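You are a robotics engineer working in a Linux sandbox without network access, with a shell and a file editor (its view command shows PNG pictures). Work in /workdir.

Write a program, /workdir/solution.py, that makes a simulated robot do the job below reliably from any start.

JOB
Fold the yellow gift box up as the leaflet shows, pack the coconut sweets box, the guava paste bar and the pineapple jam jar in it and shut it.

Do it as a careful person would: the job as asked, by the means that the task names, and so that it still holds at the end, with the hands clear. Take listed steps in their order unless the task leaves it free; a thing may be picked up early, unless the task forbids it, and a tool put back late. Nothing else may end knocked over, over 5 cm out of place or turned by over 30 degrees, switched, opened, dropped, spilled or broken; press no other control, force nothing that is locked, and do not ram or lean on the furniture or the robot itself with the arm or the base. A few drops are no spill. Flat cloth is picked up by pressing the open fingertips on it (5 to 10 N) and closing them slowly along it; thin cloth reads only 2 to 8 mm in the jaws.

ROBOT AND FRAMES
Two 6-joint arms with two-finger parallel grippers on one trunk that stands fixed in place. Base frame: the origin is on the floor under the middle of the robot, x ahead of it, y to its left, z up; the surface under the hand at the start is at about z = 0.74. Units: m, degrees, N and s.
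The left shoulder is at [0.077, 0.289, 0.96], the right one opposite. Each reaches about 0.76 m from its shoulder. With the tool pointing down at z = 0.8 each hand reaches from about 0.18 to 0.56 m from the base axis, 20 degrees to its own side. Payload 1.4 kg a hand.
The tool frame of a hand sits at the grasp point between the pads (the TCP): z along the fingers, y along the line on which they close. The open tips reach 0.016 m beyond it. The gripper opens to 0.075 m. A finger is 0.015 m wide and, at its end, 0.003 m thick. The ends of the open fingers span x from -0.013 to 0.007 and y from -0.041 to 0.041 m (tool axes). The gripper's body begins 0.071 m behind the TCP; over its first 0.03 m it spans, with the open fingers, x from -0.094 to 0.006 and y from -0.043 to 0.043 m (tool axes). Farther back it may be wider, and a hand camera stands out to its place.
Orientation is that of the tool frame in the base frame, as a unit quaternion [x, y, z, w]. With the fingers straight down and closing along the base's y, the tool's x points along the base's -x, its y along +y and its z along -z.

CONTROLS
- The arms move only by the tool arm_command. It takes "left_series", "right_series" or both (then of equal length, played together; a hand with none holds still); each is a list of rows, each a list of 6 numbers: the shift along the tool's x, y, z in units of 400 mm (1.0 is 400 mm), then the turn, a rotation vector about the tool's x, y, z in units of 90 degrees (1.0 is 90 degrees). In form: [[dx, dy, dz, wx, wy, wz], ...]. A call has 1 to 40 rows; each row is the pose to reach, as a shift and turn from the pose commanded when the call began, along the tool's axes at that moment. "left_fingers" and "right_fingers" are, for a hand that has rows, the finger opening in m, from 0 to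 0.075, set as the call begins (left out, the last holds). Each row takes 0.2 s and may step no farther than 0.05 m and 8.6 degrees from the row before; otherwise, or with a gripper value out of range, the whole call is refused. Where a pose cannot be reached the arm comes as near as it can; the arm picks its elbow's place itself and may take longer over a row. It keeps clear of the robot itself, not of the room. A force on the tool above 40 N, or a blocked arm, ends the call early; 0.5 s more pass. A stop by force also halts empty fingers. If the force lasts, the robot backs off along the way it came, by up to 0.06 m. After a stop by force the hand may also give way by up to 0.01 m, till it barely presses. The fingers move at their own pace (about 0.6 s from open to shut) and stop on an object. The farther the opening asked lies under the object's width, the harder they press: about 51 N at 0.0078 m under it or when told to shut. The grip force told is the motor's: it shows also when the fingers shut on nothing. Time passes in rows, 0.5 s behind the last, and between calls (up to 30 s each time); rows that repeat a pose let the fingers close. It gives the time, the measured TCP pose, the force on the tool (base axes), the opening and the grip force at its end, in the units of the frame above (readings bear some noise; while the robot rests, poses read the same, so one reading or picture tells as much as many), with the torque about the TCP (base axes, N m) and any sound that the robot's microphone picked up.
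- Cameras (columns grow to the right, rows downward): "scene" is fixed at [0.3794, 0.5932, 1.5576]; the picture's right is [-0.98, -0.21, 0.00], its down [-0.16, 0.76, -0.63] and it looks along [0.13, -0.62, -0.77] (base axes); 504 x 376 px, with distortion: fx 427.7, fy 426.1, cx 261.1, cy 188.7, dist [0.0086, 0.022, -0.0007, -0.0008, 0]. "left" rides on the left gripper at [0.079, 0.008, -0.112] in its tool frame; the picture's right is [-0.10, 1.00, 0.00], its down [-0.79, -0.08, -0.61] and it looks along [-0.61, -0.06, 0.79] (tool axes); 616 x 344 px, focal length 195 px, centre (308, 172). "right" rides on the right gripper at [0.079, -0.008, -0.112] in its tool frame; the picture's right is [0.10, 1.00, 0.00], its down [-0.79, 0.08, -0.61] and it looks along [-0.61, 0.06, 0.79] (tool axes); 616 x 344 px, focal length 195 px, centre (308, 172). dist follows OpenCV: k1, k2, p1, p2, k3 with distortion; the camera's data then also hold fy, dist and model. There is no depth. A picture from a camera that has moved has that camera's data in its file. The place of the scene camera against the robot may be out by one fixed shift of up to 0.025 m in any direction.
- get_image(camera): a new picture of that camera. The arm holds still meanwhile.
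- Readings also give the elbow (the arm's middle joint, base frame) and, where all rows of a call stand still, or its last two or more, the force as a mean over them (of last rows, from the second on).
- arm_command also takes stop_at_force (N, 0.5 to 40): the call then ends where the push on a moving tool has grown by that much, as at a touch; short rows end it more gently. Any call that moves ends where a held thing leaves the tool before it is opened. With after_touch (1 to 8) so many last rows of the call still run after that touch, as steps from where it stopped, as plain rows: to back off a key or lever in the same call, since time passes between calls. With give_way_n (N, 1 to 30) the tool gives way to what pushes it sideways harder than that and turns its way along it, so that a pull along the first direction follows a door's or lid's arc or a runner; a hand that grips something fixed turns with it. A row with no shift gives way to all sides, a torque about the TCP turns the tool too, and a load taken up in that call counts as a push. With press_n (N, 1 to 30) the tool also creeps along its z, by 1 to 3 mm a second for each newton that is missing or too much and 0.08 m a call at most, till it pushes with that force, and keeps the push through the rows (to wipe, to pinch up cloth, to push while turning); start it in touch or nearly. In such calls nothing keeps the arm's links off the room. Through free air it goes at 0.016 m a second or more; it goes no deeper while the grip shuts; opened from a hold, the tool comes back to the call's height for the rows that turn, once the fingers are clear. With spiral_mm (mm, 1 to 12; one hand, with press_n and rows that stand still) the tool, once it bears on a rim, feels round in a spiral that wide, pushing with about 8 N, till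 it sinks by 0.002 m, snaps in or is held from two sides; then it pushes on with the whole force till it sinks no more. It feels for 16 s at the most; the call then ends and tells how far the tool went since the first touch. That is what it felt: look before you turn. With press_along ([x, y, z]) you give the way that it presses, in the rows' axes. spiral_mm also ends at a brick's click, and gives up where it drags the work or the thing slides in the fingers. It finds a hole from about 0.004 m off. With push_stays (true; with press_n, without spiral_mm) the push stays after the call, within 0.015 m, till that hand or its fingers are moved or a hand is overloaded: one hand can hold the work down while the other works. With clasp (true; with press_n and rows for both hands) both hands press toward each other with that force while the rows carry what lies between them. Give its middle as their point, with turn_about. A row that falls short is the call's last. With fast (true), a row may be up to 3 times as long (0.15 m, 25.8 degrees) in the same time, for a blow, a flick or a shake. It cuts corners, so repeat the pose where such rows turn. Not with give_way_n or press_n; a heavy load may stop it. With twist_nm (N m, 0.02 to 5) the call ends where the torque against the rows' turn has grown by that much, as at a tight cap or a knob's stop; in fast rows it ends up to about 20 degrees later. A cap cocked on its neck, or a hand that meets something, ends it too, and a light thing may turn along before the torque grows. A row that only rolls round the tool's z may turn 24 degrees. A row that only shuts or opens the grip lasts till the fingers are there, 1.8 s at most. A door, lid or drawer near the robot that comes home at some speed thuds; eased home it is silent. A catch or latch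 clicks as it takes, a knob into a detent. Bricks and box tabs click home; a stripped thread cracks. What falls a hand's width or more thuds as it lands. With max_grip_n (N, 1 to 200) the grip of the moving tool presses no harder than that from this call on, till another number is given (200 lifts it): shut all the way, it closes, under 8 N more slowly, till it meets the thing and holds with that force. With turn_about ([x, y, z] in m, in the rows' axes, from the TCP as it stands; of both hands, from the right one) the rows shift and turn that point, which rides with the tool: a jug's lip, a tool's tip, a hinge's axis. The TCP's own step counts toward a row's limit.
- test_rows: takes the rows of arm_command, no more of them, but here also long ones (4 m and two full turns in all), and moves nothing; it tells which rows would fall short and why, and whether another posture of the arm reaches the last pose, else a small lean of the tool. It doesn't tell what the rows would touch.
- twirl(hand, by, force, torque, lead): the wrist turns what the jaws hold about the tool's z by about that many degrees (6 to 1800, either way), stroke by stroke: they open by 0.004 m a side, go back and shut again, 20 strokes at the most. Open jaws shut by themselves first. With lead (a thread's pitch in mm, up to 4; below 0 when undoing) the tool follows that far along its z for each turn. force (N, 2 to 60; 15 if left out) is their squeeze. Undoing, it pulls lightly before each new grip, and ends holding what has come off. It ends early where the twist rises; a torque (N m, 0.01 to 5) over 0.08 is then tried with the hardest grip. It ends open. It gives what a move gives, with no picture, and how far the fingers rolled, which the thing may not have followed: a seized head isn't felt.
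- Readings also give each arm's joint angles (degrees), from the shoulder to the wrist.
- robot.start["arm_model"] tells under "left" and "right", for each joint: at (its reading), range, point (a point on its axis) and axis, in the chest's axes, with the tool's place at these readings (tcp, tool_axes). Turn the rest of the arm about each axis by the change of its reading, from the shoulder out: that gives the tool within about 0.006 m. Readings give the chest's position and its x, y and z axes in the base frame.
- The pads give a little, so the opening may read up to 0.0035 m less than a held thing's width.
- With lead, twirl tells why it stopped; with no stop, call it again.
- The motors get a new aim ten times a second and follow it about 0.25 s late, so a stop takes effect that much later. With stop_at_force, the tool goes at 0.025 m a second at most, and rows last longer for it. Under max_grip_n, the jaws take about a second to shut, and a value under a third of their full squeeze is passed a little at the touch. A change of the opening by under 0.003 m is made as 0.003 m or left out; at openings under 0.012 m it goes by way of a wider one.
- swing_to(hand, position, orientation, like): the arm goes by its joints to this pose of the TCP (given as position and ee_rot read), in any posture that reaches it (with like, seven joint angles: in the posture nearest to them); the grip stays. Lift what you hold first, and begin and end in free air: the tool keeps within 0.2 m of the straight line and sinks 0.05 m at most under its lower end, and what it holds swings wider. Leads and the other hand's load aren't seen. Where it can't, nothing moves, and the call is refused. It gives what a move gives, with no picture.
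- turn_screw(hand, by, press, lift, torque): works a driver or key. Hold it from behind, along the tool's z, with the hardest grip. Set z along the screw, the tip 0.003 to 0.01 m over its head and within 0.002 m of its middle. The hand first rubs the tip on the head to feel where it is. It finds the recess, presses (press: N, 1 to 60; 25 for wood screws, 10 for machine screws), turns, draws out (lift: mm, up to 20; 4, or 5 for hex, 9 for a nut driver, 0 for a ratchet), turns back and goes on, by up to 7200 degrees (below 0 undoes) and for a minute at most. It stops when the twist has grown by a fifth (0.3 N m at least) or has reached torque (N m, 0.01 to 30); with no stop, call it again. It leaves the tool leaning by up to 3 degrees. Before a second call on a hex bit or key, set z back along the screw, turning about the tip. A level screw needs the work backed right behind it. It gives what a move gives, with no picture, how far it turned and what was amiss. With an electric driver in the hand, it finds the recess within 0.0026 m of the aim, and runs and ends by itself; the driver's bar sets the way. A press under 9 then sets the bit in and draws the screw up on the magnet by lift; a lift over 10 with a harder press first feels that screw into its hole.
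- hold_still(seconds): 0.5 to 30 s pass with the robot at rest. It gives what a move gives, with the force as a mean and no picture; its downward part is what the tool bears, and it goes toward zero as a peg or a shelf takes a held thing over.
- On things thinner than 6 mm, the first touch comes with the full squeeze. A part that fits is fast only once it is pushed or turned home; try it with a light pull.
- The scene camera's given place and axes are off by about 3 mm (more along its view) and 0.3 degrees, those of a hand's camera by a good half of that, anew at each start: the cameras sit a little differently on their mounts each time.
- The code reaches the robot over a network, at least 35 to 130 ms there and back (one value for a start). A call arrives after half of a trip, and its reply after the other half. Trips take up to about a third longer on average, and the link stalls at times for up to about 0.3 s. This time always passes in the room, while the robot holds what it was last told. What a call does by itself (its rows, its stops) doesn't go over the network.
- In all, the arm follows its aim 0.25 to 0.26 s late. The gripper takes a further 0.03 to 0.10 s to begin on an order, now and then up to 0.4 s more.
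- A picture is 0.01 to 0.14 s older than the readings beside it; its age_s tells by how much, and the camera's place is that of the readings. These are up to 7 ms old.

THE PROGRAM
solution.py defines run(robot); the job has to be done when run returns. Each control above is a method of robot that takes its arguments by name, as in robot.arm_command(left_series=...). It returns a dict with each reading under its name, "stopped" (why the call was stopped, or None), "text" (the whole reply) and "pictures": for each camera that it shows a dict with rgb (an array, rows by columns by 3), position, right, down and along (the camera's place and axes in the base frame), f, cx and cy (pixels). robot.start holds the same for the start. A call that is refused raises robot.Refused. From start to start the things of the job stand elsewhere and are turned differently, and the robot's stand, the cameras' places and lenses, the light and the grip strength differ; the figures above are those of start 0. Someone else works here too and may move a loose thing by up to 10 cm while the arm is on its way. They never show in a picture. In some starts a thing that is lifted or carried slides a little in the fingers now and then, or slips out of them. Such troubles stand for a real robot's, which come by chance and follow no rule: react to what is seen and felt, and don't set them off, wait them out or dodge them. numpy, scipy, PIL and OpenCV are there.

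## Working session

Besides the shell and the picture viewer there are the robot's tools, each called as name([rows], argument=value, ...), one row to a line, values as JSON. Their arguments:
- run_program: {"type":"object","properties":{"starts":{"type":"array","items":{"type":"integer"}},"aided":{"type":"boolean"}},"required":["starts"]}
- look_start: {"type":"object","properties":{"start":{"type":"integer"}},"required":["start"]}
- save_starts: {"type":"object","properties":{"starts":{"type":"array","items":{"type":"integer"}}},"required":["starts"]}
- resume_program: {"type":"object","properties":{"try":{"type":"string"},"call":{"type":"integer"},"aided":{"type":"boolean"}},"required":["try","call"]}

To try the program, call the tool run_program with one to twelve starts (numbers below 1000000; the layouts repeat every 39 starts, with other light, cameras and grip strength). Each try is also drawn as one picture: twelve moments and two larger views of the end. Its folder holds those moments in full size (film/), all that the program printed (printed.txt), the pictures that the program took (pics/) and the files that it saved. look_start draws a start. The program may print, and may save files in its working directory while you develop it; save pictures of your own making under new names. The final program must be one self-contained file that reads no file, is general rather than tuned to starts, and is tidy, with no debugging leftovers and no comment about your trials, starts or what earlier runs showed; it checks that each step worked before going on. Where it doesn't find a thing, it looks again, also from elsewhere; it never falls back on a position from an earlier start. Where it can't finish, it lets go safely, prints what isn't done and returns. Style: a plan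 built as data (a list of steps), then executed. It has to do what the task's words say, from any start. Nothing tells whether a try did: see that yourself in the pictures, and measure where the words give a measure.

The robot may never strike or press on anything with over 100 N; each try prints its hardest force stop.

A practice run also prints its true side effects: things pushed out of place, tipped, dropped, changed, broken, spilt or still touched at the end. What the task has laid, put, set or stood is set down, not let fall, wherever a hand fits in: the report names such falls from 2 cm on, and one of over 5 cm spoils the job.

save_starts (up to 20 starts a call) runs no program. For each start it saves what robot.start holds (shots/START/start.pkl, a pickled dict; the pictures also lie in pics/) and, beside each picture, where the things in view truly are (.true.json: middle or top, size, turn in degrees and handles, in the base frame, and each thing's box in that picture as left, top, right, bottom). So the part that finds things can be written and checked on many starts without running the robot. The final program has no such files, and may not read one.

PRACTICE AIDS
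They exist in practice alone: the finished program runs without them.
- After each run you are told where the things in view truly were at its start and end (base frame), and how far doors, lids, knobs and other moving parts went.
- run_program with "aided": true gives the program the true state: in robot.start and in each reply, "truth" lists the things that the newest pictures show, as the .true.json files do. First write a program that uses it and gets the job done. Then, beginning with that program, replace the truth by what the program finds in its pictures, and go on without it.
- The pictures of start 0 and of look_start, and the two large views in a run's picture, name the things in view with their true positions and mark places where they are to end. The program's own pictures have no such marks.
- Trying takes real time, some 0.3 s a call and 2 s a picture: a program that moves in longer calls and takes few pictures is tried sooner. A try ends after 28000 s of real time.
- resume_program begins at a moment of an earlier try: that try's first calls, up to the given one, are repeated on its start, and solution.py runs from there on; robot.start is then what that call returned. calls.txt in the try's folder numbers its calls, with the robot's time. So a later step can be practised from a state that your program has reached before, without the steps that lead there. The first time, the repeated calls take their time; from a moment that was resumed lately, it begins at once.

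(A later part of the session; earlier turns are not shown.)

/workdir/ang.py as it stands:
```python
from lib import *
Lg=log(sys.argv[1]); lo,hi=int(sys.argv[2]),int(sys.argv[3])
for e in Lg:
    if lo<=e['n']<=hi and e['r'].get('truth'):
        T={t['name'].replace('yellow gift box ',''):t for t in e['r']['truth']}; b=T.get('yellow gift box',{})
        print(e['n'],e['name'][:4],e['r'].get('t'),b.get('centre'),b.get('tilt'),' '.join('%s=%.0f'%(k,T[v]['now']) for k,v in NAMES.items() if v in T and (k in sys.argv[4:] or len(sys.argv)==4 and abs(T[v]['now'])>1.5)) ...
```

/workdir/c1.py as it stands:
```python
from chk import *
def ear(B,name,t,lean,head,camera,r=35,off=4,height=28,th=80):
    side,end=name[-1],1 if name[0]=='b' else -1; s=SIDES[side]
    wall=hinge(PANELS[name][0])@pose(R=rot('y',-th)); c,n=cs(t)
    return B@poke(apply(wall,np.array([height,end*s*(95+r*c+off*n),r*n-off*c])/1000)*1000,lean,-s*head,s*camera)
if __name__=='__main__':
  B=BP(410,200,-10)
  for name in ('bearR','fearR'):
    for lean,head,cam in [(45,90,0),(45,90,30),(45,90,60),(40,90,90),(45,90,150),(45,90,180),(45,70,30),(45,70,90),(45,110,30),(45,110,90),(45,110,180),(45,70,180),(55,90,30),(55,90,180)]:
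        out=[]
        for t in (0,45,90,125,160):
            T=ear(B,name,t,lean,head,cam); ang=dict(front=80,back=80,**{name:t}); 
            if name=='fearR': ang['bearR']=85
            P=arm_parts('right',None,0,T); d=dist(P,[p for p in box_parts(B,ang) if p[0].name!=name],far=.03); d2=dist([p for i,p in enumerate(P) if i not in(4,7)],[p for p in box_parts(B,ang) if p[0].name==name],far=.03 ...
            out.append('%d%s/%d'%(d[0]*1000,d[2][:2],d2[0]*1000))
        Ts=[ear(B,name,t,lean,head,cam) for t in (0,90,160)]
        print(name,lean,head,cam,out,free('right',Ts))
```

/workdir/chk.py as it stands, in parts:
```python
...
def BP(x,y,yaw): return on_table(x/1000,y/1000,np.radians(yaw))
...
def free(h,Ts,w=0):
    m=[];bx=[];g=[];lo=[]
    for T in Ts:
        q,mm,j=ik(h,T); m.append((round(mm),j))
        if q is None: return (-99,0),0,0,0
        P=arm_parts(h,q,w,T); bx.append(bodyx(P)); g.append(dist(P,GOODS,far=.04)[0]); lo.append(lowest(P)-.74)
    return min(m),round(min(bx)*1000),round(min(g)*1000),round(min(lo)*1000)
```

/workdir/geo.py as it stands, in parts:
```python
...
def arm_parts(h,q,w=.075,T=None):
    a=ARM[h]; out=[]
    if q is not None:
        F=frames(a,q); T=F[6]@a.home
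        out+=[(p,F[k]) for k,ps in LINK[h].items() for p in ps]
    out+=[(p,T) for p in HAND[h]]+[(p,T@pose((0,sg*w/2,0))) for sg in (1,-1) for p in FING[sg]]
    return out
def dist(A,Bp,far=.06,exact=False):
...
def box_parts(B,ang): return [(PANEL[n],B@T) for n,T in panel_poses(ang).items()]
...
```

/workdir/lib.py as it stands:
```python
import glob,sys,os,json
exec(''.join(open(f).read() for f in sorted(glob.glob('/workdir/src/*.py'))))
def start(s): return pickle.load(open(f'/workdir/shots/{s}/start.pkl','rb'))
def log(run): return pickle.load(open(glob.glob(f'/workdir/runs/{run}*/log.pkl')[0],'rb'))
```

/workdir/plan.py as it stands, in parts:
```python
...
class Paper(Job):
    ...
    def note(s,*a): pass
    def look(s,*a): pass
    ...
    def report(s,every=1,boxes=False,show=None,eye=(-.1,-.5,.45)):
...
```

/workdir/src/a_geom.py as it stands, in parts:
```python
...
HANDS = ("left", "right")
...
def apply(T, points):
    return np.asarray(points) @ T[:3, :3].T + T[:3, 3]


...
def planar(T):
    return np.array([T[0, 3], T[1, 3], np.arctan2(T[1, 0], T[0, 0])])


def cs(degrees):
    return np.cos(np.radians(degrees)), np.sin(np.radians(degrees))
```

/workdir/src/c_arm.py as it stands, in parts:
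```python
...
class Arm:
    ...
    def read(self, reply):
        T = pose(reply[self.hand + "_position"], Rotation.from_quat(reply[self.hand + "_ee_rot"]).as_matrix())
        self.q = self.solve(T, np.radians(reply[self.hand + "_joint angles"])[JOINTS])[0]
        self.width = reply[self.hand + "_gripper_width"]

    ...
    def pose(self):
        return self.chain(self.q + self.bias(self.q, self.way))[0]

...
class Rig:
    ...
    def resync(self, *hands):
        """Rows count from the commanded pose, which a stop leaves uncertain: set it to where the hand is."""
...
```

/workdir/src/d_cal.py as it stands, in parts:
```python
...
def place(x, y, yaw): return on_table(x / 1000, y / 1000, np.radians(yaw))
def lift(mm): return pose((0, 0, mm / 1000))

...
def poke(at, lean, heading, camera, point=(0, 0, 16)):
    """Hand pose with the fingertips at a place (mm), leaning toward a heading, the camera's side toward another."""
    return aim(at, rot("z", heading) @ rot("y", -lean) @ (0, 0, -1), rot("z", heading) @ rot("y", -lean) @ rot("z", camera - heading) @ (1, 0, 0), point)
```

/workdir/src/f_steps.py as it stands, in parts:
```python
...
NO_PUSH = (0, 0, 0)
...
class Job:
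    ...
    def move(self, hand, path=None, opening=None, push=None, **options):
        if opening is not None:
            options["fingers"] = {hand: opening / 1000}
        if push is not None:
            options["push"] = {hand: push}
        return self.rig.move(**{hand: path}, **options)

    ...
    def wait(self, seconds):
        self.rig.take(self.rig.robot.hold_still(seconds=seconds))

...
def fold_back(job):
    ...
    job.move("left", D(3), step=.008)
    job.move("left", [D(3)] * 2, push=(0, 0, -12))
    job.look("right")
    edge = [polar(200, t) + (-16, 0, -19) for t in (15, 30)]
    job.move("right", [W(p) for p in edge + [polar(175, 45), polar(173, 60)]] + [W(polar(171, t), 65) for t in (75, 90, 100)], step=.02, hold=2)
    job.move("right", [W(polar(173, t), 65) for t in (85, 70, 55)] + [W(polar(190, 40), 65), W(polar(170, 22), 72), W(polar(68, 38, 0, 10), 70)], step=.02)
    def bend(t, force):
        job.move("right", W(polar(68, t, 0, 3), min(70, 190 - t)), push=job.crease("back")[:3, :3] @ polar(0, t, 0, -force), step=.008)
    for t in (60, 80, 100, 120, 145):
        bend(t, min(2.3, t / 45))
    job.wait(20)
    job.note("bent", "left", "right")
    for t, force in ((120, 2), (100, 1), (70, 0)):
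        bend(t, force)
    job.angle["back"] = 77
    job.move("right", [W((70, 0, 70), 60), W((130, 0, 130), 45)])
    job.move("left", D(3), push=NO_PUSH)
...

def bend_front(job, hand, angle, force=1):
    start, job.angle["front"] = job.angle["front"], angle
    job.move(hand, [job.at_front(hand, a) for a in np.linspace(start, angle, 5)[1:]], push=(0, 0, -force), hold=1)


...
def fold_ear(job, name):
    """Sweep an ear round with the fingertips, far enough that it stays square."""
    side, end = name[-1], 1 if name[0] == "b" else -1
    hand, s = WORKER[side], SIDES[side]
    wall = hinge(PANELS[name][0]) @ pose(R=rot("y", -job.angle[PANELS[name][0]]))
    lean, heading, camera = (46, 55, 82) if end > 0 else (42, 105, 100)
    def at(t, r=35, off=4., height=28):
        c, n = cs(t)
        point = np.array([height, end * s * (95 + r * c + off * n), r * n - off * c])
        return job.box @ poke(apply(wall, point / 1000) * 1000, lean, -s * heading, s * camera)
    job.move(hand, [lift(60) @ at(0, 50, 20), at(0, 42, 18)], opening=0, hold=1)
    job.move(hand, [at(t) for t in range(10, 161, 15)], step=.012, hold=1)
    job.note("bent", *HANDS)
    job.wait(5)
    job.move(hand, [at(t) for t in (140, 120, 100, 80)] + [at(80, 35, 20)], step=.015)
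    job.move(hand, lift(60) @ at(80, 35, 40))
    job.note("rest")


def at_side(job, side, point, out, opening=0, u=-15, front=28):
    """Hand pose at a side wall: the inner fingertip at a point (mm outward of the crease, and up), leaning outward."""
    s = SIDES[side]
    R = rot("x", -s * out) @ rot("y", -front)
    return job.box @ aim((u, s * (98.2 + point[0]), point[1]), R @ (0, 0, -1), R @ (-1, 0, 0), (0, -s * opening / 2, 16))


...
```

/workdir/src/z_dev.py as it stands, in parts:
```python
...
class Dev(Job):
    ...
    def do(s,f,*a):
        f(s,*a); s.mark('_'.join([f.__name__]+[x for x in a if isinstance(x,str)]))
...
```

resume_program(try="040_start7", call=85, aided=true)

```text
start 7: the program ran to its end; ended at 292 s after 49 calls; force stops 0; side effects: sweets box front is still touched; picture: runs/041_start7/film.png
truly, at the start (base frame, m): yellow gift box middle [0.481, 0.098, 0.741], turned -84.0 degrees; coconut sweets box middle [0.59, -0.188, 0.765], turned -86.0 degrees; yellow gift box inside top [0.485, 0.099, 0.743], turned -84.0 degrees; guava paste bar middle [0.505, -0.188, 0.762], turned -86.0 degrees; pineapple jam jar middle [0.423, -0.189, 0.769], turned -89.0 degrees; yellow gift box front wall middle [0.399, 0.09, 0.741], turned to 0.0 degrees (shut 90.0, open 0.0); yellow gift box left front ear middle [0.389, 0.209, 0.741], turned to -0.0 degrees (shut 90.0, open 0.0); yellow gift box right front ear middle [0.412, -0.029, 0.741], turned to -0.0 degrees (shut 90.0, open 0.0); yellow gift box left outer wall middle [0.469, 0.222, 0.741], turned to -0.0 degrees (shut 90.0, open 0.0); yellow gift box left wall top middle [0.466, 0.25, 0.741], turned to 0.0 degrees (shut 90.0, open 0.0); sweets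 board middle [0.505, -0.188, 0.745], turned -89.0 degrees; yellow gift box left inner wall middle [0.463, 0.278, 0.741], turned to 0.0 degrees (shut 90.0, open 0.0); yellow gift box right inner wall middle [0.498, -0.082, 0.741], turned to 0.0 degrees (shut 90.0, open 0.0); yellow gift box right outer wall middle [0.493, -0.025, 0.741], turned to -0.0 degrees (shut 90.0, open 0.0); yellow gift box right wall top middle [0.496, -0.054, 0.741], turned to 0.0 degrees (shut 90.0, open 0.0); yellow gift box back wall middle [0.563, 0.106, 0.741], turned to -0.0 degrees (shut 90.0, open 0.0)
truly, at the end (base frame, m): yellow gift box middle [0.457, 0.153, 0.742], turned -86.0 degrees; coconut sweets box middle [0.59, -0.188, 0.765], turned -86.0 degrees; yellow gift box inside top [0.461, 0.154, 0.744], turned -86.0 degrees; yellow gift box left front ear middle [0.417, 0.246, 0.768], turned to 88.0 degrees (shut 90.0, open 0.0); yellow gift box left outer wall middle [0.447, 0.277, 0.743], turned to 0.7 degrees (shut 90.0, open 0.0); yellow gift box right front ear middle [0.409, 0.029, 0.766], turned to -0.5 degrees (shut 90.0, open 0.0); yellow gift box front wall middle [0.4, 0.149, 0.767], turned to 87.5 degrees (shut 90.0, open 0.0); yellow gift box left wall top middle [0.445, 0.305, 0.746], turned to 32.8 degrees (shut 90.0, open 0.0); yellow gift box left inner wall middle [0.443, 0.329, 0.761], turned to -0.4 degrees (shut 90.0, open 0.0); yellow gift box right outer wall middle [0.467, 0.03, 0.742], turned to 1.1 degrees (shut 90.0, open 0.0); yellow gift box left back ear middle [0.513, 0.277, 0.765], turned to 0.9 degrees (shut 90.0, open 0.0); yellow gift box right wall top middle [0.469, 0.001, 0.742], turned to 0.8 degrees (shut 90.0, open 0.0); yellow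 gift box back wall middle [0.523, 0.158, 0.766], turned to 68.6 degrees (shut 90.0, open 0.0); yellow gift box left lid wing middle [0.539, 0.265, 0.845], turned to 0.4 degrees (shut 90.0, open 0.0); yellow gift box right inner wall middle [0.471, -0.027, 0.743], turned to 0.6 degrees (shut 90.0, open 0.0); yellow gift box right back ear middle [0.532, 0.039, 0.764], turned to -1.1 degrees (shut 90.0, open 0.0)
truly, parts that move: yellow gift box front wall turns from 90 (shut) to 0 (open) degrees: 0 at the start, 0 to 116.3 on the way, 87.5 at the end; yellow gift box left front ear turns from 90 (shut) to 0 (open) degrees: -0 at the start, -0 to 158.1 on the way, 88 at the end; yellow gift box right front ear turns from 90 (shut) to 0 (open) degrees: -0 at the start, -0.5 to -0 on the way, -0.5 at the end; yellow gift box left outer wall turns from 90 (shut) to 0 (open) degrees: -0 at the start, -0 to 2.3 on the way, 0.7 at the end; yellow gift box left wall top turns from 90 (shut) to 0 (open) degrees: 0 at the start, 0 to 32.8 on the way, 32.8 at the end; yellow gift box left inner wall turns from 90 (shut) to 0 (open) degrees: 0 at the start, -0.4 to 11.1 on the way, -0.4 at the end; yellow gift box right inner wall turns from 90 (shut) to 0 (open) degrees: 0 at the start, 0 to 0.6 on the way, 0.6 at the end; yellow gift box right outer wall turns from 90 (shut) to 0 (open) degrees: -0 at the start, -0.3 to 1.6 on the way, 1.1 at the end
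88 pinch l(-71,-22,16)e(1,-2,-1)w2 box+0,+0,+0 front=46 back=79 lid=6
90 bent l(-40,-21,20)e(6,-1,-1)w2 box-1,-8,-1 front=116 back=78 lid=6
MARK turn_back 93
99 look scene box+0,-2,+0 front=68 back=73 lid=6
MARK let_go_left 99
102 pinch r(-66,-58,23)e(-1,0,1)w2 box+0,+0,+0 front=68 back=73 lid=6
MARK hold_for_right 105
107 bent l(47,63,31)e(-2,0,-2)w0 r(-55,-58,24)e(2,0,1)w2 box+5,-1,-1 front=87 back=67 lid=6
110 rest box+5,-1,+0 front=87
MARK fold_ear_bearL 110
112 bent l(-39,69,28)e(2,5,-2)w0 r(-54,-60,24)e(3,-2,1)w2 box+7,-5,-1 z1 t1 front=87 fearL=158
115 rest box+7,-4,-1 z2 t1 front=87 fearL=92
MARK fold_ear_fearL 115
117 lifted l(-20,221,10)e(-5,-2,-2)w0 r(-73,-67,34)e(-5,-5,-9)w2 box-5,-8,+0 z17 t6 front=56 fearL=92
121 look left box+8,-1,-1 z2 t1 front=87 fearL=92 topL=33
125 up l(-20,84,55)e(-5,0,-2)w46 r(-62,-57,22)e(2,0,-1)w2 box+0,+0,+0 z1 t1 front=88 fearL=92 topL=33
MARK raise_side_L 125
126 (90, 42, 50) l(-21,80,41)e(-6,-2,-1)w50 box+0,+0,+0 z1 t1 front=88 back=69 fearL=92 topL=33
127 (105, 34, 45) l(-14,79,42)e(1,-3,4)w45 box+0,+0,+0 z1 t1 front=88 back=69 fearL=92 topL=33
128 (120, 26, 39) l(-15,80,35)e(0,-4,1)w40 box+0,+0,+0 front=88 back=69 fearL=92 topL=33
129 (135, 18, 33) l(-16,86,30)e(-1,1,0)w32 box+0,+0,+0 front=88 back=69 fearL=92 topL=33
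130 (150, 9, 26) l(-17,84,27)e(-2,-4,0)w27 box+0,+0,+0 front=88 back=69 fearL=92 topL=33
131 (165, -1, 19) l(-15,87,25)e(0,-4,0)w19 box+0,+0,+0 front=88 back=69 fearL=92 topL=33
132 (180, -13, 11) l(-16,92,22)e(-1,-3,-2)w11 box+0,+0,+0 front=88 back=69 fearL=93 topL=33
133 shut l(-17,97,23)e(-2,2,-1)w6 r(-62,-58,22)e(2,0,-1)w2 box+0,+0,+0 front=88 back=69 fearL=88 topL=33
134 open l(-17,96,23)e(-2,1,-1)w22 r(-62,-58,22)e(2,0,-1)w2 box+0,+0,+0 front=88 back=69 fearL=88 topL=33
MARK roll_side_L 134
```

```bash
cd /workdir && python3 ang.py 041 90 107 front back lid bearL | cut -c1-100; python3 - <<'E'
from lib import *
for run,ns in (('041',(116,117,118,119)),('040',(139,140,141,142))):
  for e in log(run):
    if e['n'] in ns:
        T={t['name'].replace('yellow gift box ',''):t for t in e['r']['truth']}
        print(e['n'],{k:round(T[k]['centre'][2]*1000-741) for k in ('left inner wall','left outer wall','yellow gift box','right outer wall','right inner wall') if k in T},[round(T[k]['pivot'][2]*1000-741) for k in ('front wall','back wall') if k in T])
E
python3 b8.py 041 "(106,117)" "(.1,.45,.25)"
```

```text
90 arm_ 183.0 [0.386, 0.251, 0.741] 0 front=116 back=78 lid=6 bearL=-1
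91 hold 203.7 [0.386, 0.252, 0.741] 0 front=116 back=78 lid=6 bearL=-1
92 arm_ 206.2 [0.386, 0.262, 0.742] 0 front=80 back=76 lid=6
93 arm_ 210.3 [0.441, 0.186, 0.742] 0 front=79 back=74 lid=6
94 arm_ 211.9 [0.437, 0.189, 0.742] 0 front=70 back=73 lid=6
95 arm_ 212.9 [0.44, 0.188, 0.742] 0 front=70 back=73 lid=6
96 arm_ 214.2 [0.44, 0.188, 0.741] 0 front=69 back=73 lid=6
97 arm_ 216.0 [0.44, 0.188, 0.741] 0 front=68 back=73 lid=6
98 arm_ 219.3 [0.44, 0.188, 0.741] 0 front=68 back=73 lid=6 bearL=-1
99 get_ None [0.44, 0.188, 0.741] 0 front=68 back=73 lid=6 bearL=-1
100 arm_ 223.8 [0.44, 0.188, 0.741] 0 front=68 back=73 lid=6
101 arm_ 225.4 [0.44, 0.188, 0.741] 0 front=68 back=73 lid=6
102 arm_ 227.6 [0.441, 0.188, 0.742] 0 front=68 back=73 lid=6
103 arm_ 229.3 [0.449, 0.186, 0.742] 0 front=86 back=73 lid=6
104 arm_ 230.9 [0.458, 0.155, 0.742] 0 front=86 back=73 lid=6
105 arm_ 232.0 [0.456, 0.155, 0.742] 0 front=87 back=73 lid=6
106 arm_ 236.7 [0.456, 0.154, 0.742] 0 front=87 bearL=-7
107 arm_ 240.0 [0.455, 0.153, 0.742] 0 front=87 back=67 lid=6 bearL=1
116 {'left inner wall': 31, 'left outer wall': 26, 'yellow gift box': 15, 'right outer wall': 6, 'right inner wall': 4} [18, 13]
117 {'left inner wall': 33, 'left outer wall': 28, 'yellow gift box': 17, 'right outer wall': 7, 'right inner wall': 4} [20]
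118 {'left inner wall': 33, 'left outer wall': 28, 'yellow gift box': 17, 'right outer wall': 7, 'right inner wall': 4} [20]
119 {'left inner wall': 15, 'left outer wall': 2, 'yellow gift box': 1, 'right outer wall': 1, 'right inner wall': 3} [1]
139 {'left inner wall': 32, 'left outer wall': 27, 'yellow gift box': 16, 'right outer wall': 6, 'right inner wall': 4} [19, 13]
140 {'left inner wall': 35, 'left outer wall': 29, 'yellow gift box': 18, 'right outer wall': 7, 'right inner wall': 4} [21, 14]
141 {'left inner wall': 35, 'left outer wall': 29, 'yellow gift box': 18, 'right outer wall': 7, 'right inner wall': 4} [21, 14]
142 {'left inner wall': 23, 'left outer wall': 8, 'yellow gift box': 3, 'right outer wall': 2, 'right inner wall': 4} [5, 1]
106 [('l', 48, ('body', 'outerL')), ('r', 30, ('body', 'front'))]
117 [('l', 60, ('', '')), ('r', 37, ('body', 'front'))]
```

View /workdir/v/a.png

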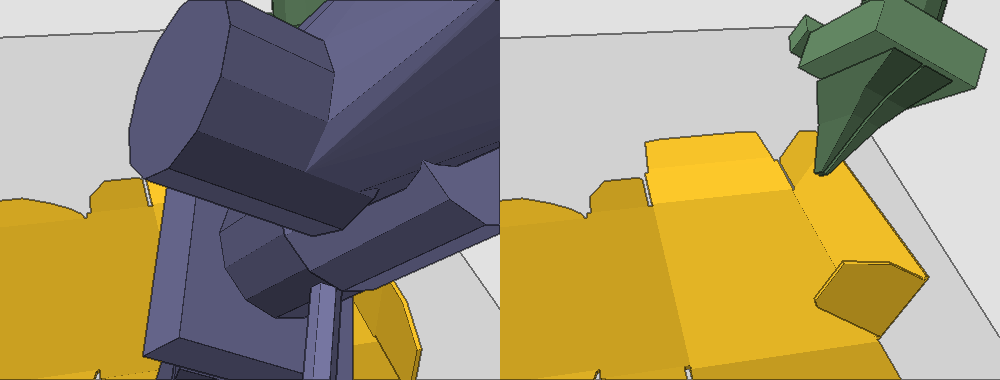

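```bash
cd /workdir && cat > c3.py <<'E'
from c1 import *
import itertools
B=BP(450,155,5); name='bearL'
def clear(t,lean,head,cam,r=35,off=4,th=74,height=28):
    T=ear(B,name,t,lean,head,cam,r,off,height,th); ang=dict(front=88,back=th,**{name:t}); P=arm_parts('left',None,0,T); bp=box_parts(B,ang)
    if off>10: d=dist(P,bp,far=.03); return d[0]*1000,d[2],T
    d=dist(P,[p for p in bp if p[0].name!=name],far=.03)
    # where along the finger is the nearest point to the ear?
    E=[p for p in bp if p[0].name==name]; V=np.concatenate([apply(U,p.P) for p,U in P]); Vt=apply(inv(T),V); sd=E[0][0].sd(apply(inv(E[0][1]),V))
    return min(d[0]*1000,3*(sd[Vt[:,2]<0].min()*1000+3)),d[2],T
for t,r,off in ((0,42,22),(0,38,4),(45,35,4),(90,35,4),(130,35,4),(160,35,4)):
    R=[]
    for lean,head,cam in itertools.product((42,50,56),(45,60,75,90,105),(65,82,100,125,150,180)):
        d,n,T=clear(t,lean,head,cam,r,off)
        if d<6: continue
        f=free('left',[T])
        if f[0][0]>12 and f[3]>25: R.append((round(d),lean,head,cam,n[:3]))
    print(t,off,sorted(R)[::-1][:9])
E
python3 c3.py
```

```text
0 22 [(10, 42, 90, 180, 'bea'), (8, 50, 90, 150, 'bea'), (8, 42, 90, 150, 'bea'), (7, 56, 75, 180, 'bea'), (7, 50, 75, 180, 'bea'), (7, 42, 75, 180, 'bea')]
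0 4 [(18, 50, 45, 82, 'win'), (17, 56, 45, 82, 'out'), (17, 42, 45, 82, 'win'), (16, 56, 60, 180, 'out'), (16, 50, 45, 180, 'win'), (16, 50, 45, 100, 'win'), (15, 56, 60, 82, 'out'), (15, 50, 90, 180, 'out'), (15, 42, 90, 180, 'win')]
45 4 [(22, 56, 90, 180, 'bac'), (21, 50, 90, 180, 'win'), (16, 50, 75, 180, 'win'), (15, 56, 75, 180, 'bac'), (14, 56, 75, 100, 'win'), (14, 50, 75, 100, 'win'), (14, 42, 75, 82, 'win'), (13, 56, 75, 150, 'win'), (13, 50, 75, 82, 'bac')]
90 4 [(30, 56, 45, 180, ''), (27, 56, 75, 82, 'win'), (26, 56, 60, 125, 'win'), (26, 56, 45, 150, 'inn'), (26, 50, 60, 100, 'fea'), (26, 50, 45, 180, 'win'), (25, 50, 45, 150, 'win'), (24, 56, 60, 82, 'fea'), (24, 50, 75, 82, 'win')]
130 4 [(26, 50, 60, 100, 'bac'), (26, 42, 60, 100, 'bac'), (25, 42, 60, 82, 'bac'), (25, 42, 45, 82, 'bac'), (24, 56, 60, 82, 'bac'), (24, 50, 60, 82, 'bac'), (24, 42, 60, 65, 'bac'), (24, 42, 45, 125, 'lid'), (24, 42, 45, 100, 'fea')]
160 4 [(13, 50, 45, 125, 'bac'), (12, 56, 60, 100, 'bac'), (12, 56, 45, 100, 'bac'), (12, 50, 60, 100, 'bac'), (12, 50, 45, 100, 'bac'), (12, 42, 60, 100, 'bac'), (12, 42, 45, 100, 'bac'), (11, 56, 45, 82, 'bac'), (11, 50, 60, 82, 'bac')]
```

```bash
cd /workdir && cat > c4.py <<'E'
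exec(open('c3.py').read().split('for t,r,off')[0])
for keys in (((0,48,92,178),(45,50,80,175),(90,50,55,160),(130,50,45,135),(160,50,45,125)),((0,48,92,178),(40,50,85,170),(90,52,60,130),(160,50,52,110)),((0,48,92,178),(40,52,80,178),(90,52,50,165),(160,52,42,135))):
  K=np.array(keys)
  for th in (70,82):
    o=[];Ts=[]
    for t,r,off in [(0,40,26)]+[(t,35,4) for t in range(0,161,20)]:
        d,n,T=clear(t,*[np.interp(t,K[:,0],K[:,i]) for i in (1,2,3)],r,off,th); o.append('%d%s'%(d,n[:2])); Ts.append(T)
    print(th,o,free('left',Ts))
E
python3 c4.py
```

```text
70 ['12be', '8ou', '10wi', '15wi', '12wi', '20wi', '22wi', '28wi', '22ba', '13ba'] ((-99, 0), 0, 0, 0)
82 ['16be', '8ou', '12wi', '19wi', '9wi', '1wi', '2wi', '4wi', '8li', '5li'] ((3, 4), 318, 40, 40)
70 ['12be', '8ou', '10wi', '16wi', '10wi', '18wi', '29fr', '27fr', '22ba', '12ba'] ((-99, 0), 0, 0, 0)
82 ['16be', '8ou', '14wi', '17wi', '1wi', '1wi', '6wi', '11li', '14li', '12ba'] ((3, 4), 344, 40, 37)
70 ['12be', '8ou', '9ou', '15wi', '14wi', '27wi', '28wi', '22wi', '21fe', '12ba'] ((-99, 0), 0, 0, 0)
82 ['16be', '8ou', '11ou', '19wi', '13wi', '9wi', '10wi', '3wi', '2wi', '2li'] ((3, 4), 310, 40, 35)
```

```bash
cd /workdir && cat > c4.py <<'E'
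from c1 import *
import itertools
B=BP(450,155,5); name='bearL'
R=[]
for lean,head,cam,off,r in itertools.product((50,56),(55,65,75),(75,90,105),(20,26),(42,)):
    o=[]
    for th in (70,80):
        T=ear(B,name,0,lean,head,cam,r,off,24,75); P=arm_parts('left',None,0,T); bp=box_parts(B,dict(front=88,back=th))
        o.append([dist(P,[p for p in bp if p[0].name in n],far=.03)[0]*1000 for n in (('bearL',),('wingL','lid'))])
    o=np.min(o,0); f=free('left',[T,ear(B,name,0,lean,head,cam,75,off,40,75)])
    if f[0][0]>8: R.append((round(min(o[0],o[1]+8)),lean,head,cam,off,r,o.round(),f))
for r in sorted(R,key=lambda r:-r[0])[:8]: print(*r)
E
python3 c4.py
```

```text
8 56 75 105 26 42 [8. 7.] ((29, 6), 455, 40, 9)
6 50 75 90 26 42 [ 6. -2.] ((16, 6), 455, 40, 28)
6 50 75 105 26 42 [ 8. -2.] ((32, 6), 457, 40, 27)
6 56 75 90 26 42 [6. 7.] ((13, 6), 445, 40, 11)
4 50 65 105 26 42 [ 4. -4.] ((37, 6), 445, 40, 27)
4 56 65 105 26 42 [4. 6.] ((33, 5), 430, 40, 10)
3 50 75 105 20 42 [ 3. -2.] ((31, 6), 452, 40, 28)
3 56 75 105 20 42 [3. 9.] ((28, 6), 450, 40, 11)
```

```bash
cd /workdir && cat > c4.py <<'E'
from c1 import *
import itertools
name='bearL'
R=[]
for B in (BP(450,155,5),BP(440,150,20)):
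 for lean,head,cam in itertools.product((52,57),(60,70,80),(115,130,145)):
    o=[]
    for th in (70,80):
        T=ear(B,name,0,lean,head,cam,42,30,24,75); P=arm_parts('left',None,0,T); bp=box_parts(B,dict(front=88,back=th))
        o.append([dist(P,[p for p in bp if p[0].name in n],far=.03)[0]*1000 for n in (('bearL',),('wingL','lid'))])
    o=np.min(o,0); f=free('left',[T,ear(B,name,0,lean,head,cam,75,30,35,75)])
    if f[0][0]<8 or f[3]<15 or o[0]<7: continue
    w=[]
    for t in (45,90,130,160):
        T=ear(B,name,t,lean,np.interp(t,(30,130),(head,55)),np.interp(t,(30,130),(cam,105)),35,4,27,78); w.append(round(1000*dist(arm_parts('left',None,0,T),[p for p in box_parts(B,dict(front=88,back=78)) if p[0].name!=name],far=.03)[0]))
    R.append((round(min(o[0],o[1]+8)),round(np.degrees(planar(B)[2])),lean,head,cam,o.round(),f,w))
for r in sorted(R,key=lambda r:-r[0])[:10]: print(*r)
E
python3 c4.py
```

```text
12 5 52 80 130 [12.  8.] ((29, 4), 432, 40, 21) [5, 19, 19, 12]
12 20 52 80 130 [12.  8.] ((37, 5), 340, 40, 21) [5, 19, 19, 12]
11 5 57 80 145 [11. 21.] ((23, 4), 415, 40, 17) [14, 15, 14, 12]
11 20 57 80 145 [11. 21.] ((31, 5), 326, 40, 17) [14, 15, 14, 12]
10 5 52 80 145 [10. 15.] ((26, 4), 415, 40, 29) [5, 10, 19, 12]
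10 20 52 80 145 [10. 15.] ((36, 5), 327, 40, 29) [5, 10, 19, 12]
9 5 52 70 130 [9. 3.] ((36, 5), 421, 40, 19) [11, 25, 19, 12]
9 5 52 80 115 [13.  1.] ((32, 4), 454, 40, 18) [7, 26, 19, 12]
9 20 52 70 130 [9. 3.] ((39, 5), 331, 40, 19) [11, 25, 19, 12]
9 20 52 80 115 [13.  1.] ((37, 5), 358, 40, 18) [7, 26, 19, 12]
```

```bash
cd /workdir && python3 - <<'E'
s=open('src/f_steps.py').read()
i=s.index('    lean, heading, camera = (46'); j=s.index('def at_side')
s=s[:i]+'''    first, last = ((53, 78, 135), (52, 55, 105)) if end > 0 else ((44, 95, 100), (42, 105, 100))
    def at(t, r=36, off=4., height=26):
        c, n = cs(t)
        point = np.array([height, end * s * (95 + r * c + off * n), r * n - off * c])
        lean, heading, camera = (np.interp(t, (30, 130), pair) for pair in zip(first, last))
        return job.box @ poke(apply(wall, point / 1000) * 1000, lean, -s * heading, s * camera)
    job.move(hand, [lift(70) @ at(0, 85, 28), at(0, 75, 28, 32)], opening=0, hold=1)
    job.move(hand, [at(0, 40, 28), at(0, 39, 10)] + [at(t) for t in range(10, 161, 15)], step=.012, hold=1)
    job.note("bent", *HANDS)
    job.wait(5)
    job.move(hand, [at(t) for t in (140, 120, 100, 80)] + [at(80, 36, 25), lift(50) @ at(80, 36, 50)], step=.015)
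    job.note("rest")


'''+s[j:]
open('src/f_steps.py','w').write(s)
E
cat > e22.py <<'E'
def run(robot):
    with Dev(robot,'041_start7','hold_for_right') as J:
        J.look('right'); J.do(fold_ear,'bearL'); J.do(fold_ear,'fearL'); J.look('left'); J.do(raise_side,'L'); J.do(roll_side,'L')
E
./t e22.py G
```

```text
resume 041_start7 105
dry ok
```

resume_program(try="041_start7", call=105, aided=true)

```text
start 7: the program ran to its end; ended at 297 s after 29 calls; force stops 0; side effects: sweets box front is still touched; sweets box left side is still touched; sweets box left roll is still touched; sweets box left inner is still touched; picture: runs/042_start7/film.png
truly, at the start (base frame, m): yellow gift box middle [0.481, 0.098, 0.741], turned -84.0 degrees; coconut sweets box middle [0.59, -0.188, 0.765], turned -86.0 degrees; yellow gift box inside top [0.485, 0.099, 0.743], turned -84.0 degrees; guava paste bar middle [0.505, -0.188, 0.762], turned -86.0 degrees; pineapple jam jar middle [0.423, -0.189, 0.769], turned -89.0 degrees; yellow gift box front wall middle [0.399, 0.09, 0.741], turned to 0.0 degrees (shut 90.0, open 0.0); yellow gift box left front ear middle [0.389, 0.209, 0.741], turned to -0.0 degrees (shut 90.0, open 0.0); yellow gift box right front ear middle [0.412, -0.029, 0.741], turned to -0.0 degrees (shut 90.0, open 0.0); yellow gift box left outer wall middle [0.469, 0.222, 0.741], turned to -0.0 degrees (shut 90.0, open 0.0); yellow gift box left wall top middle [0.466, 0.25, 0.741], turned to 0.0 degrees (shut 90.0, open 0.0); sweets board middle [0.505, -0.188, 0.745], turned -89.0 degrees; yellow gift box left inner wall middle [0.463, 0.278, 0.741], turned to 0.0 degrees (shut 90.0, open 0.0); yellow gift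 box right inner wall middle [0.498, -0.082, 0.741], turned to 0.0 degrees (shut 90.0, open 0.0); yellow gift box right outer wall middle [0.493, -0.025, 0.741], turned to -0.0 degrees (shut 90.0, open 0.0); yellow gift box right wall top middle [0.496, -0.054, 0.741], turned to 0.0 degrees (shut 90.0, open 0.0); yellow gift box back wall middle [0.563, 0.106, 0.741], turned to -0.0 degrees (shut 90.0, open 0.0)
truly, at the end (base frame, m): yellow gift box middle [0.464, 0.147, 0.741], turned -86.0 degrees; coconut sweets box middle [0.59, -0.188, 0.765], turned -86.0 degrees; yellow gift box inside top [0.468, 0.148, 0.743], turned -86.0 degrees; yellow gift box left wall top middle [0.458, 0.245, 0.796], turned to 21.7 degrees (shut 90.0, open 0.0); yellow gift box left inner wall middle [0.459, 0.225, 0.782], turned to 110.8 degrees (shut 90.0, open 0.0); yellow gift box left outer wall middle [0.458, 0.246, 0.767], turned to 89.2 degrees (shut 90.0, open 0.0); yellow gift box left front ear middle [0.425, 0.24, 0.767], turned to 89.4 degrees (shut 90.0, open 0.0); yellow gift box right front ear middle [0.413, 0.024, 0.766], turned to -0.4 degrees (shut 90.0, open 0.0); yellow gift box left back ear middle [0.498, 0.245, 0.772], turned to 89.2 degrees (shut 90.0, open 0.0); yellow gift box front wall middle [0.406, 0.144, 0.767], turned to 86.6 degrees (shut 90.0, open 0.0); yellow gift box right outer wall middle [0.471, 0.024, 0.742], turned to 0.9 degrees (shut 90.0, open 0.0); yellow gift box left lid wing middle [0.54, 0.258, 0.845], turned to 0.4 degrees (shut 90.0, open 0.0); yellow gift box right wall top middle [0.473, -0.005, 0.742], turned to 0.8 degrees (shut 90.0, open 0.0); yellow gift box back wall middle [0.528, 0.151, 0.766], turned to 72.4 degrees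 (shut 90.0, open 0.0); yellow gift box right inner wall middle [0.475, -0.033, 0.743], turned to 0.6 degrees (shut 90.0, open 0.0); yellow gift box right back ear middle [0.535, 0.032, 0.764], turned to -1.1 degrees (shut 90.0, open 0.0)
truly, parts that move: yellow gift box front wall turns from 90 (shut) to 0 (open) degrees: 0 at the start, 0 to 116.3 on the way, 86.6 at the end; yellow gift box left front ear turns from 90 (shut) to 0 (open) degrees: -0 at the start, -0 to 145.4 on the way, 89.4 at the end; yellow gift box right front ear turns from 90 (shut) to 0 (open) degrees: -0 at the start, -0.4 to -0 on the way, -0.4 at the end; yellow gift box left outer wall turns from 90 (shut) to 0 (open) degrees: -0 at the start, -0 to 90.6 on the way, 89.2 at the end; yellow gift box left wall top turns from 90 (shut) to 0 (open) degrees: 0 at the start, 0 to 56.1 on the way, 21.7 at the end; yellow gift box left inner wall turns from 90 (shut) to 0 (open) degrees: 0 at the start, 0 to 111.4 on the way, 110.8 at the end; yellow gift box right inner wall turns from 90 (shut) to 0 (open) degrees: 0 at the start, 0 to 0.6 on the way, 0.6 at the end; yellow gift box right outer wall turns from 90 (shut) to 0 (open) degrees: -0 at the start, -0.3 to 1.7 on the way, 0.9 at the end
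106 look right box+6,+0,-1 front=87 back=73 lid=6
108 bent l(43,62,26)e(-6,0,-5)w0 r(-63,-59,24)e(0,-1,1)w2 box-5,+0,+1 front=88 back=68 lid=6 bearL=160
110 rest box-4,-1,+1 front=87 back=68 bearL=94
MARK fold_ear_bearL 110
112 bent l(-40,65,25)e(1,3,-3)w0 r(-62,-60,25)e(0,-2,1)w2 box-3,-2,+1 z1 t1 front=88 back=68 fearL=145 bearL=94
114 rest box-3,-2,+1 z2 t1 front=87 back=68 fearL=85 bearL=94
MARK fold_ear_fearL 114
115 look left box-3,-2,+1 z2 t1 front=87 back=68 fearL=85 bearL=94
117 lifted l(-19,221,11)e(-4,-2,-1)w0 r(-72,-68,35)e(-4,-6,-8)w2 box-4,-8,+0 z18 t6 front=56 back=69 fearL=85 bearL=94
121 look left box+8,-3,-1 front=86 back=69 fearL=85 bearL=94 outerL=56 topL=8 innerL=6
125 up l(-13,86,62)e(2,1,5)w46 r(-61,-57,22)e(3,-1,-2)w2 box+0,+0,+0 front=87 back=69 fearL=90 bearL=96 outerL=90 topL=41 innerL=13
MARK raise_side_L 125
126 (90, 42, 50) l(-11,83,52)e(4,1,10)w50 box+0,+0,+0 front=87 back=69 fearL=90 bearL=101 outerL=90 topL=56 innerL=12
127 (105, 34, 45) l(-8,82,50)e(7,0,12)w46 box+0,-1,+0 front=87 back=69 fearL=90 bearL=100 outerL=90 topL=55 innerL=26
128 (120, 26, 39) l(-6,82,45)e(9,-1,11)w39 box+0,-1,+0 front=87 back=69 fearL=90 bearL=98 outerL=90 topL=45 innerL=57
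129 (135, 18, 33) l(-5,84,44)e(10,-1,14)w32 box+0,-1,+0 front=87 back=69 fearL=90 bearL=95 outerL=90 topL=36 innerL=79
130 (150, 9, 26) l(-4,85,42)e(11,-3,15)w27 box+1,-1,+0 front=87 back=69 fearL=92 bearL=93 outerL=90 topL=28 innerL=95
131 (165, -1, 19) l(-4,85,44)e(11,-7,19)w25 box+1,-1,+0 front=87 back=70 fearL=91 bearL=92 outerL=90 topL=24 innerL=103
132 (180, -13, 11) l(-4,85,46)e(11,-10,22)w26 box+1,-1,+0 front=86 back=70 fearL=94 bearL=92 outerL=91 topL=21 innerL=106
133 shut l(-4,88,46)e(11,-7,22)w25 r(-61,-57,22)e(4,-2,-2)w2 box+1,-1,+0 front=87 back=72 fearL=90 bearL=90 outerL=90 topL=20 innerL=111
134 open l(-4,89,46)e(11,-7,22)w25 r(-61,-57,22)e(4,-2,-2)w2 box+1,-1,+0 front=87 back=72 fearL=89 bearL=89 outerL=89 topL=22 innerL=111
MARK roll_side_L 134
```

```bash
cd /workdir
python3 - <<'E'
s=open('src/f_steps.py').read()
i=s.index('    for t in (60, 80, 100, 120, 145):'); j=s.index('def bend_front')
s=s[:i]+'''    for t in (60, 80, 100, 120, 138):
        bend(t, min(2.3, t / 45))
    job.note("135", *HANDS)
    job.move("left", D(3), push=NO_PUSH)
    away = D(3) @ pose((0, 0, -.065))
    job.move("left", [away, pose(job.box[:3, :3] @ (-.13, 0, .04)) @ away], step=.015)
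    job.note("left gone", "right")
    for t in (148, 158):
        bend(t, 2.3)
    job.note("bent", "right")
    job.wait(15)
    job.note("dwelt", "right")
    for t, force in ((140, 2), (120, 2), (100, 1), (70, 0)):
        bend(t, force)
    job.angle["back"] = 88
    job.move("right", [W((70, 0, 70), 60), W((130, 0, 130), 45)])
    job.look("left")


'''+s[j:]
open('src/f_steps.py','w').write(s)
E
cat > e22.py <<'E'
def run(robot):
    with Dev(robot,'031_start7','turned') as J:
        J.rig.resync(*HANDS); J.grip['left']=(25,0,1); J.angle['front']=46; J.box=place(410,260,-90); J.rest=68
        J.do(fold_back); J.do(turn_back); J.do(let_go,'left')
        J.do(hold_for,'right',place(450,155,5)); J.look('right'); J.do(fold_ear,'bearL'); J.do(fold_ear,'fearL'); J.look('left'); J.do(raise_side,'L'); J.do(roll_side,'L')
E
./t e22.py G
```

```text
resume 031_start7 55
FAIL Trouble("the left arm can't reach [0.388 0.457 0.845] [-35.  59.  60.  88.  60. -46.]")
    668 run J.do(fold_back); J.do(turn_back); J.do(let_go,'left')
    662 do f(s,*a); s.mark('_'.join([f.__name__]+[x for x in a if isinstance(x,str)]))
    465 fold_back job.move("left", [away, pose(job.box[:3, :3] @ (-.13, 0, .04)) @ away], step=.015)
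```

```bash
cd /workdir && python3 - <<'E'
s=open('src/f_steps.py').read()
s=s.replace('''[away, pose(job.box[:3, :3] @ (-.13, 0, .04)) @ away]''','''[away, job.box @ poke((-120, 0, 62), 33, 0, -90), job.box @ poke((-175, 0, 75), 18, 0, -90)]''')
open('src/f_steps.py','w').write(s)
E
./t e22.py G
```

```text
resume 031_start7 55
FAIL Trouble("the right arm can't reach [0.388 0.248 0.787] [51. 97. -3. 58. 68. 55.]")
    668 run J.do(fold_back); J.do(turn_back); J.do(let_go,'left')
    662 do f(s,*a); s.mark('_'.join([f.__name__]+[x for x in a if isinstance(x,str)]))
    468 fold_back bend(t, 2.3)
    459 bend job.move("right", W(polar(68, t, 0, 3), min(70, 190 - t)), push=job.crease("back")[:3, :3] @ polar(0, t, 0, -force), step=.008)
```

```bash
cd /workdir && sed -i 's/min(70, 190 - t))/np.clip(190 - t, 56, 70))/' src/f_steps.py; ./t e22.py G; cat > c2.py <<'E'
from plan import *
J=Paper(place(388,255,-90),dict(front=46),{'left':(25,0,1)}); fold_back(J); print(J.report()); print(len(J.states))
E
python3 c2.py
```

```text
resume 031_start7 55
dry ok
L(7, 'J4@4') R(28, 'J5@27') arms(40,) bx258 goods8 wall-330 low12
46
```

resume_program(try="031_start7", call=55, aided=true)

```text
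start 7: the program ran to its end; ended at 296 s after 82 calls; force stops 0; side effects: sweets box front is still touched; sweets box left side is still touched; sweets box left roll is still touched; sweets box left inner is still touched; picture: runs/043_start7/film.png
truly, at the start (base frame, m): yellow gift box middle [0.481, 0.098, 0.741], turned -84.0 degrees; coconut sweets box middle [0.59, -0.188, 0.765], turned -86.0 degrees; yellow gift box inside top [0.485, 0.099, 0.743], turned -84.0 degrees; guava paste bar middle [0.505, -0.188, 0.762], turned -86.0 degrees; pineapple jam jar middle [0.423, -0.189, 0.769], turned -89.0 degrees; yellow gift box front wall middle [0.399, 0.09, 0.741], turned to 0.0 degrees (shut 90.0, open 0.0); yellow gift box left front ear middle [0.389, 0.209, 0.741], turned to -0.0 degrees (shut 90.0, open 0.0); yellow gift box right front ear middle [0.412, -0.029, 0.741], turned to -0.0 degrees (shut 90.0, open 0.0); yellow gift box left outer wall middle [0.469, 0.222, 0.741], turned to -0.0 degrees (shut 90.0, open 0.0); yellow gift box left wall top middle [0.466, 0.25, 0.741], turned to 0.0 degrees (shut 90.0, open 0.0); sweets board middle [0.505, -0.188, 0.745], turned -89.0 degrees; yellow gift box left inner wall middle [0.463, 0.278, 0.741], turned to 0.0 degrees (shut 90.0, open 0.0); yellow gift box right inner wall middle [0.498, -0.082, 0.741], turned to 0.0 degrees (shut 90.0, open 0.0); yellow gift box right outer wall middle [0.493, -0.025, 0.741], turned to -0.0 degrees (shut 90.0, open 0.0); yellow gift box right wall top middle [0.496, -0.054, 0.741], turned to 0.0 degrees (shut 90.0, open 0.0); yellow gift box back wall middle [0.563, 0.106, 0.741], turned to -0.0 degrees (shut 90.0, open 0.0)
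truly, at the end (base frame, m): yellow gift box middle [0.459, 0.147, 0.741], turned -86.0 degrees; coconut sweets box middle [0.59, -0.188, 0.765], turned -86.0 degrees; yellow gift box inside top [0.463, 0.147, 0.743], turned -86.0 degrees; yellow gift box left wall top middle [0.452, 0.243, 0.796], turned to 28.3 degrees (shut 90.0, open 0.0); yellow gift box left inner wall middle [0.454, 0.225, 0.779], turned to 111.2 degrees (shut 90.0, open 0.0); yellow gift box left outer wall middle [0.452, 0.245, 0.767], turned to 90.3 degrees (shut 90.0, open 0.0); yellow gift box left front ear middle [0.419, 0.239, 0.767], turned to 89.8 degrees (shut 90.0, open 0.0); yellow gift box right front ear middle [0.408, 0.024, 0.766], turned to -0.5 degrees (shut 90.0, open 0.0); yellow gift box left back ear middle [0.491, 0.243, 0.771], turned to 91.5 degrees (shut 90.0, open 0.0); yellow gift box front wall middle [0.401, 0.143, 0.767], turned to 86.7 degrees (shut 90.0, open 0.0); yellow gift box right outer wall middle [0.467, 0.023, 0.742], turned to 0.9 degrees (shut 90.0, open 0.0); yellow gift box left lid wing middle [0.53, 0.257, 0.847], turned to 0.4 degrees (shut 90.0, open 0.0); yellow gift box right wall top middle [0.468, -0.006, 0.742], turned to 1.1 degrees (shut 90.0, open 0.0); yellow gift box back wall middle [0.522, 0.151, 0.766], turned to 74.9 degrees (shut 90.0, open 0.0); yellow gift box right inner wall middle [0.47, -0.034, 0.744], turned to 0.8 degrees (shut 90.0, open 0.0); yellow gift box right back ear middle [0.529, 0.031, 0.765], turned to -0.9 degrees (shut 90.0, open 0.0)
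truly, parts that move: yellow gift box front wall turns from 90 (shut) to 0 (open) degrees: 0 at the start, 0 to 116 on the way, 86.7 at the end; yellow gift box left front ear turns from 90 (shut) to 0 (open) degrees: -0 at the start, -0 to 146.8 on the way, 89.8 at the end; yellow gift box right front ear turns from 90 (shut) to 0 (open) degrees: -0 at the start, -0.5 to 0.1 on the way, -0.5 at the end; yellow gift box left outer wall turns from 90 (shut) to 0 (open) degrees: -0 at the start, -0 to 90.8 on the way, 90.3 at the end; yellow gift box left wall top turns from 90 (shut) to 0 (open) degrees: 0 at the start, 0 to 60.1 on the way, 28.3 at the end; yellow gift box left inner wall turns from 90 (shut) to 0 (open) degrees: 0 at the start, 0 to 111.5 on the way, 111.2 at the end; yellow gift box right inner wall turns from 90 (shut) to 0 (open) degrees: 0 at the start, 0 to 0.8 on the way, 0.8 at the end; yellow gift box right outer wall turns from 90 (shut) to 0 (open) degrees: -0 at the start, -0.5 to 1.6 on the way, 0.9 at the end
 back=138 lid=9 bearL=-3 bearR=-3
82 dwelt r(-12,2,47)e(-7,2,17)w0 box+0,+18,+0 front=46 back=139 lid=9 bearL=-6 bearR=-6
88 look left box+0,+33,-2 front=46 back=82 lid=6
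MARK fold_back 88
91 pinch l(-70,-23,15)e(2,-3,-2)w2 box+0,+0,+0 front=45 back=81 lid=6
93 bent l(-40,-23,18)e(6,-3,-3)w2 box-2,-8,+0 front=116 back=80 lid=6
MARK turn_back 96
102 look scene box-2,-1,+0 front=68 back=77 lid=6
MARK let_go_left 102
105 pinch r(-66,-58,21)e(-1,0,0)w2 box+0,+1,+0 front=68 back=77 lid=6
MARK hold_for_right 108
109 look right box+3,-1,+0 front=87 back=76 lid=6
111 bent l(41,63,25)e(-6,0,-6)w0 r(-64,-59,21)e(-3,-2,-2)w2 box-4,+0,+0 front=88 back=71 lid=6 bearL=158
113 rest box-4,+0,+0 front=88 back=71 lid=6 bearL=93
MARK fold_ear_bearL 113
115 bent l(-40,64,25)e(1,2,-3)w0 r(-64,-59,21)e(-3,-3,-2)w2 box-4,-1,+0 front=88 back=71 lid=6 fearL=147 bearL=93
117 rest box-4,-1,+0 front=88 back=71 lid=6 fearL=86 bearL=93
MARK fold_ear_fearL 117
118 look left box-4,-1,+0 front=88 back=71 fearL=86 bearL=93
120 lifted l(-19,220,11)e(-4,-3,-1)w0 r(-73,-69,34)e(-4,-7,-9)w2 box-5,-8,+0 z18 t6 front=56 back=71 lid=6 fearL=86 bearL=93
124 look left box+8,-2,-1 front=86 back=72 fearL=86 bearL=93 outerL=57 topL=7 innerL=6
128 up l(-12,85,62)e(3,0,5)w46 r(-61,-59,21)e(3,-3,-3)w2 box+0,-1,+0 front=87 back=72 fearL=90 bearL=95 outerL=90 topL=41 innerL=13
MARK raise_side_L 128
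129 (90, 42, 50) l(-10,83,52)e(5,1,10)w50 box+0,-1,+0 front=87 back=72 fearL=90 bearL=99 outerL=90 topL=54 innerL=12
130 (105, 34, 45) l(-7,81,49)e(8,-1,12)w46 box+0,-1,+0 front=87 back=72 fearL=91 bearL=101 outerL=91 topL=60 innerL=21
131 (120, 26, 39) l(-6,81,47)e(9,-2,14)w41 box+0,-2,+0 front=87 back=72 fearL=91 bearL=100 outerL=91 topL=56 innerL=38
132 (135, 18, 33) l(-4,83,42)e(11,-2,12)w33 box+0,-2,+0 front=87 back=72 fearL=92 bearL=95 outerL=90 topL=41 innerL=76
133 (150, 9, 26) l(-3,84,40)e(12,-4,13)w27 box+0,-2,+0 front=87 back=72 fearL=90 bearL=93 outerL=90 topL=33 innerL=96
134 (165, -1, 19) l(-4,84,41)e(11,-7,16)w24 box+0,-2,+0 front=87 back=72 fearL=90 bearL=92 outerL=90 topL=29 innerL=104
135 (180, -13, 11) l(-3,85,42)e(12,-11,19)w25 box+1,-2,+0 front=87 back=73 fearL=99 bearL=92 outerL=91 topL=26 innerL=108
136 shut l(-3,87,43)e(12,-8,19)w24 r(-61,-59,20)e(3,-3,-3)w2 box+1,-2,+0 front=87 back=74 fearL=92 bearL=92 outerL=90 topL=27 innerL=112
137 open l(-3,88,43)e(12,-8,19)w24 r(-61,-59,20)e(3,-3,-3)w2 box+1,-2,+0 front=87 back=75 fearL=90 bearL=92 outerL=90 topL=28 innerL=111
MARK roll_side_L 137
```

```bash
cd /workdir && head -6 runs/043_start7/printed.txt | cut -c1-170; python3 b8.py 043 "(78,79,81,82)" "(0,-.5,.12)"
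```

```text
70 look right box+0,+1,+0 front=46 back=3 lid=3
77 135 l(-19,0,-1)e(-1,-1,-4)w0 r(10,2,54)e(2,2,5)w0 box+0,+0,+0 front=46 back=132 lid=4
79 left gone r(6,0,55)e(-2,0,6)w0 box-2,+7,+0 front=46 back=129 lid=6
81 bent r(-11,2,47)e(-5,2,18)w0 box+0,+17,+0 front=46 back=138 lid=9 bearL=-3 bearR=-3
82 dwelt r(-12,2,47)e(-7,2,17)w0 box+0,+18,+0 front=46 back=139 lid=9 bearL=-6 bearR=-6
88 look left box+0,+33,-2 front=46 back=82 lid=6
78 [('l', -3, ('body', 'front')), ('r', 59, ('body', 'outerL'))]
79 [('l', 54, ('body', 'tuck')), ('r', 60, ('', ''))]
81 [('l', 44, ('body', 'tuck')), ('r', 52, ('body', 'outerL'))]
82 [('l', 44, ('body', 'tuck')), ('r', 51, ('body', 'outerL'))]
```

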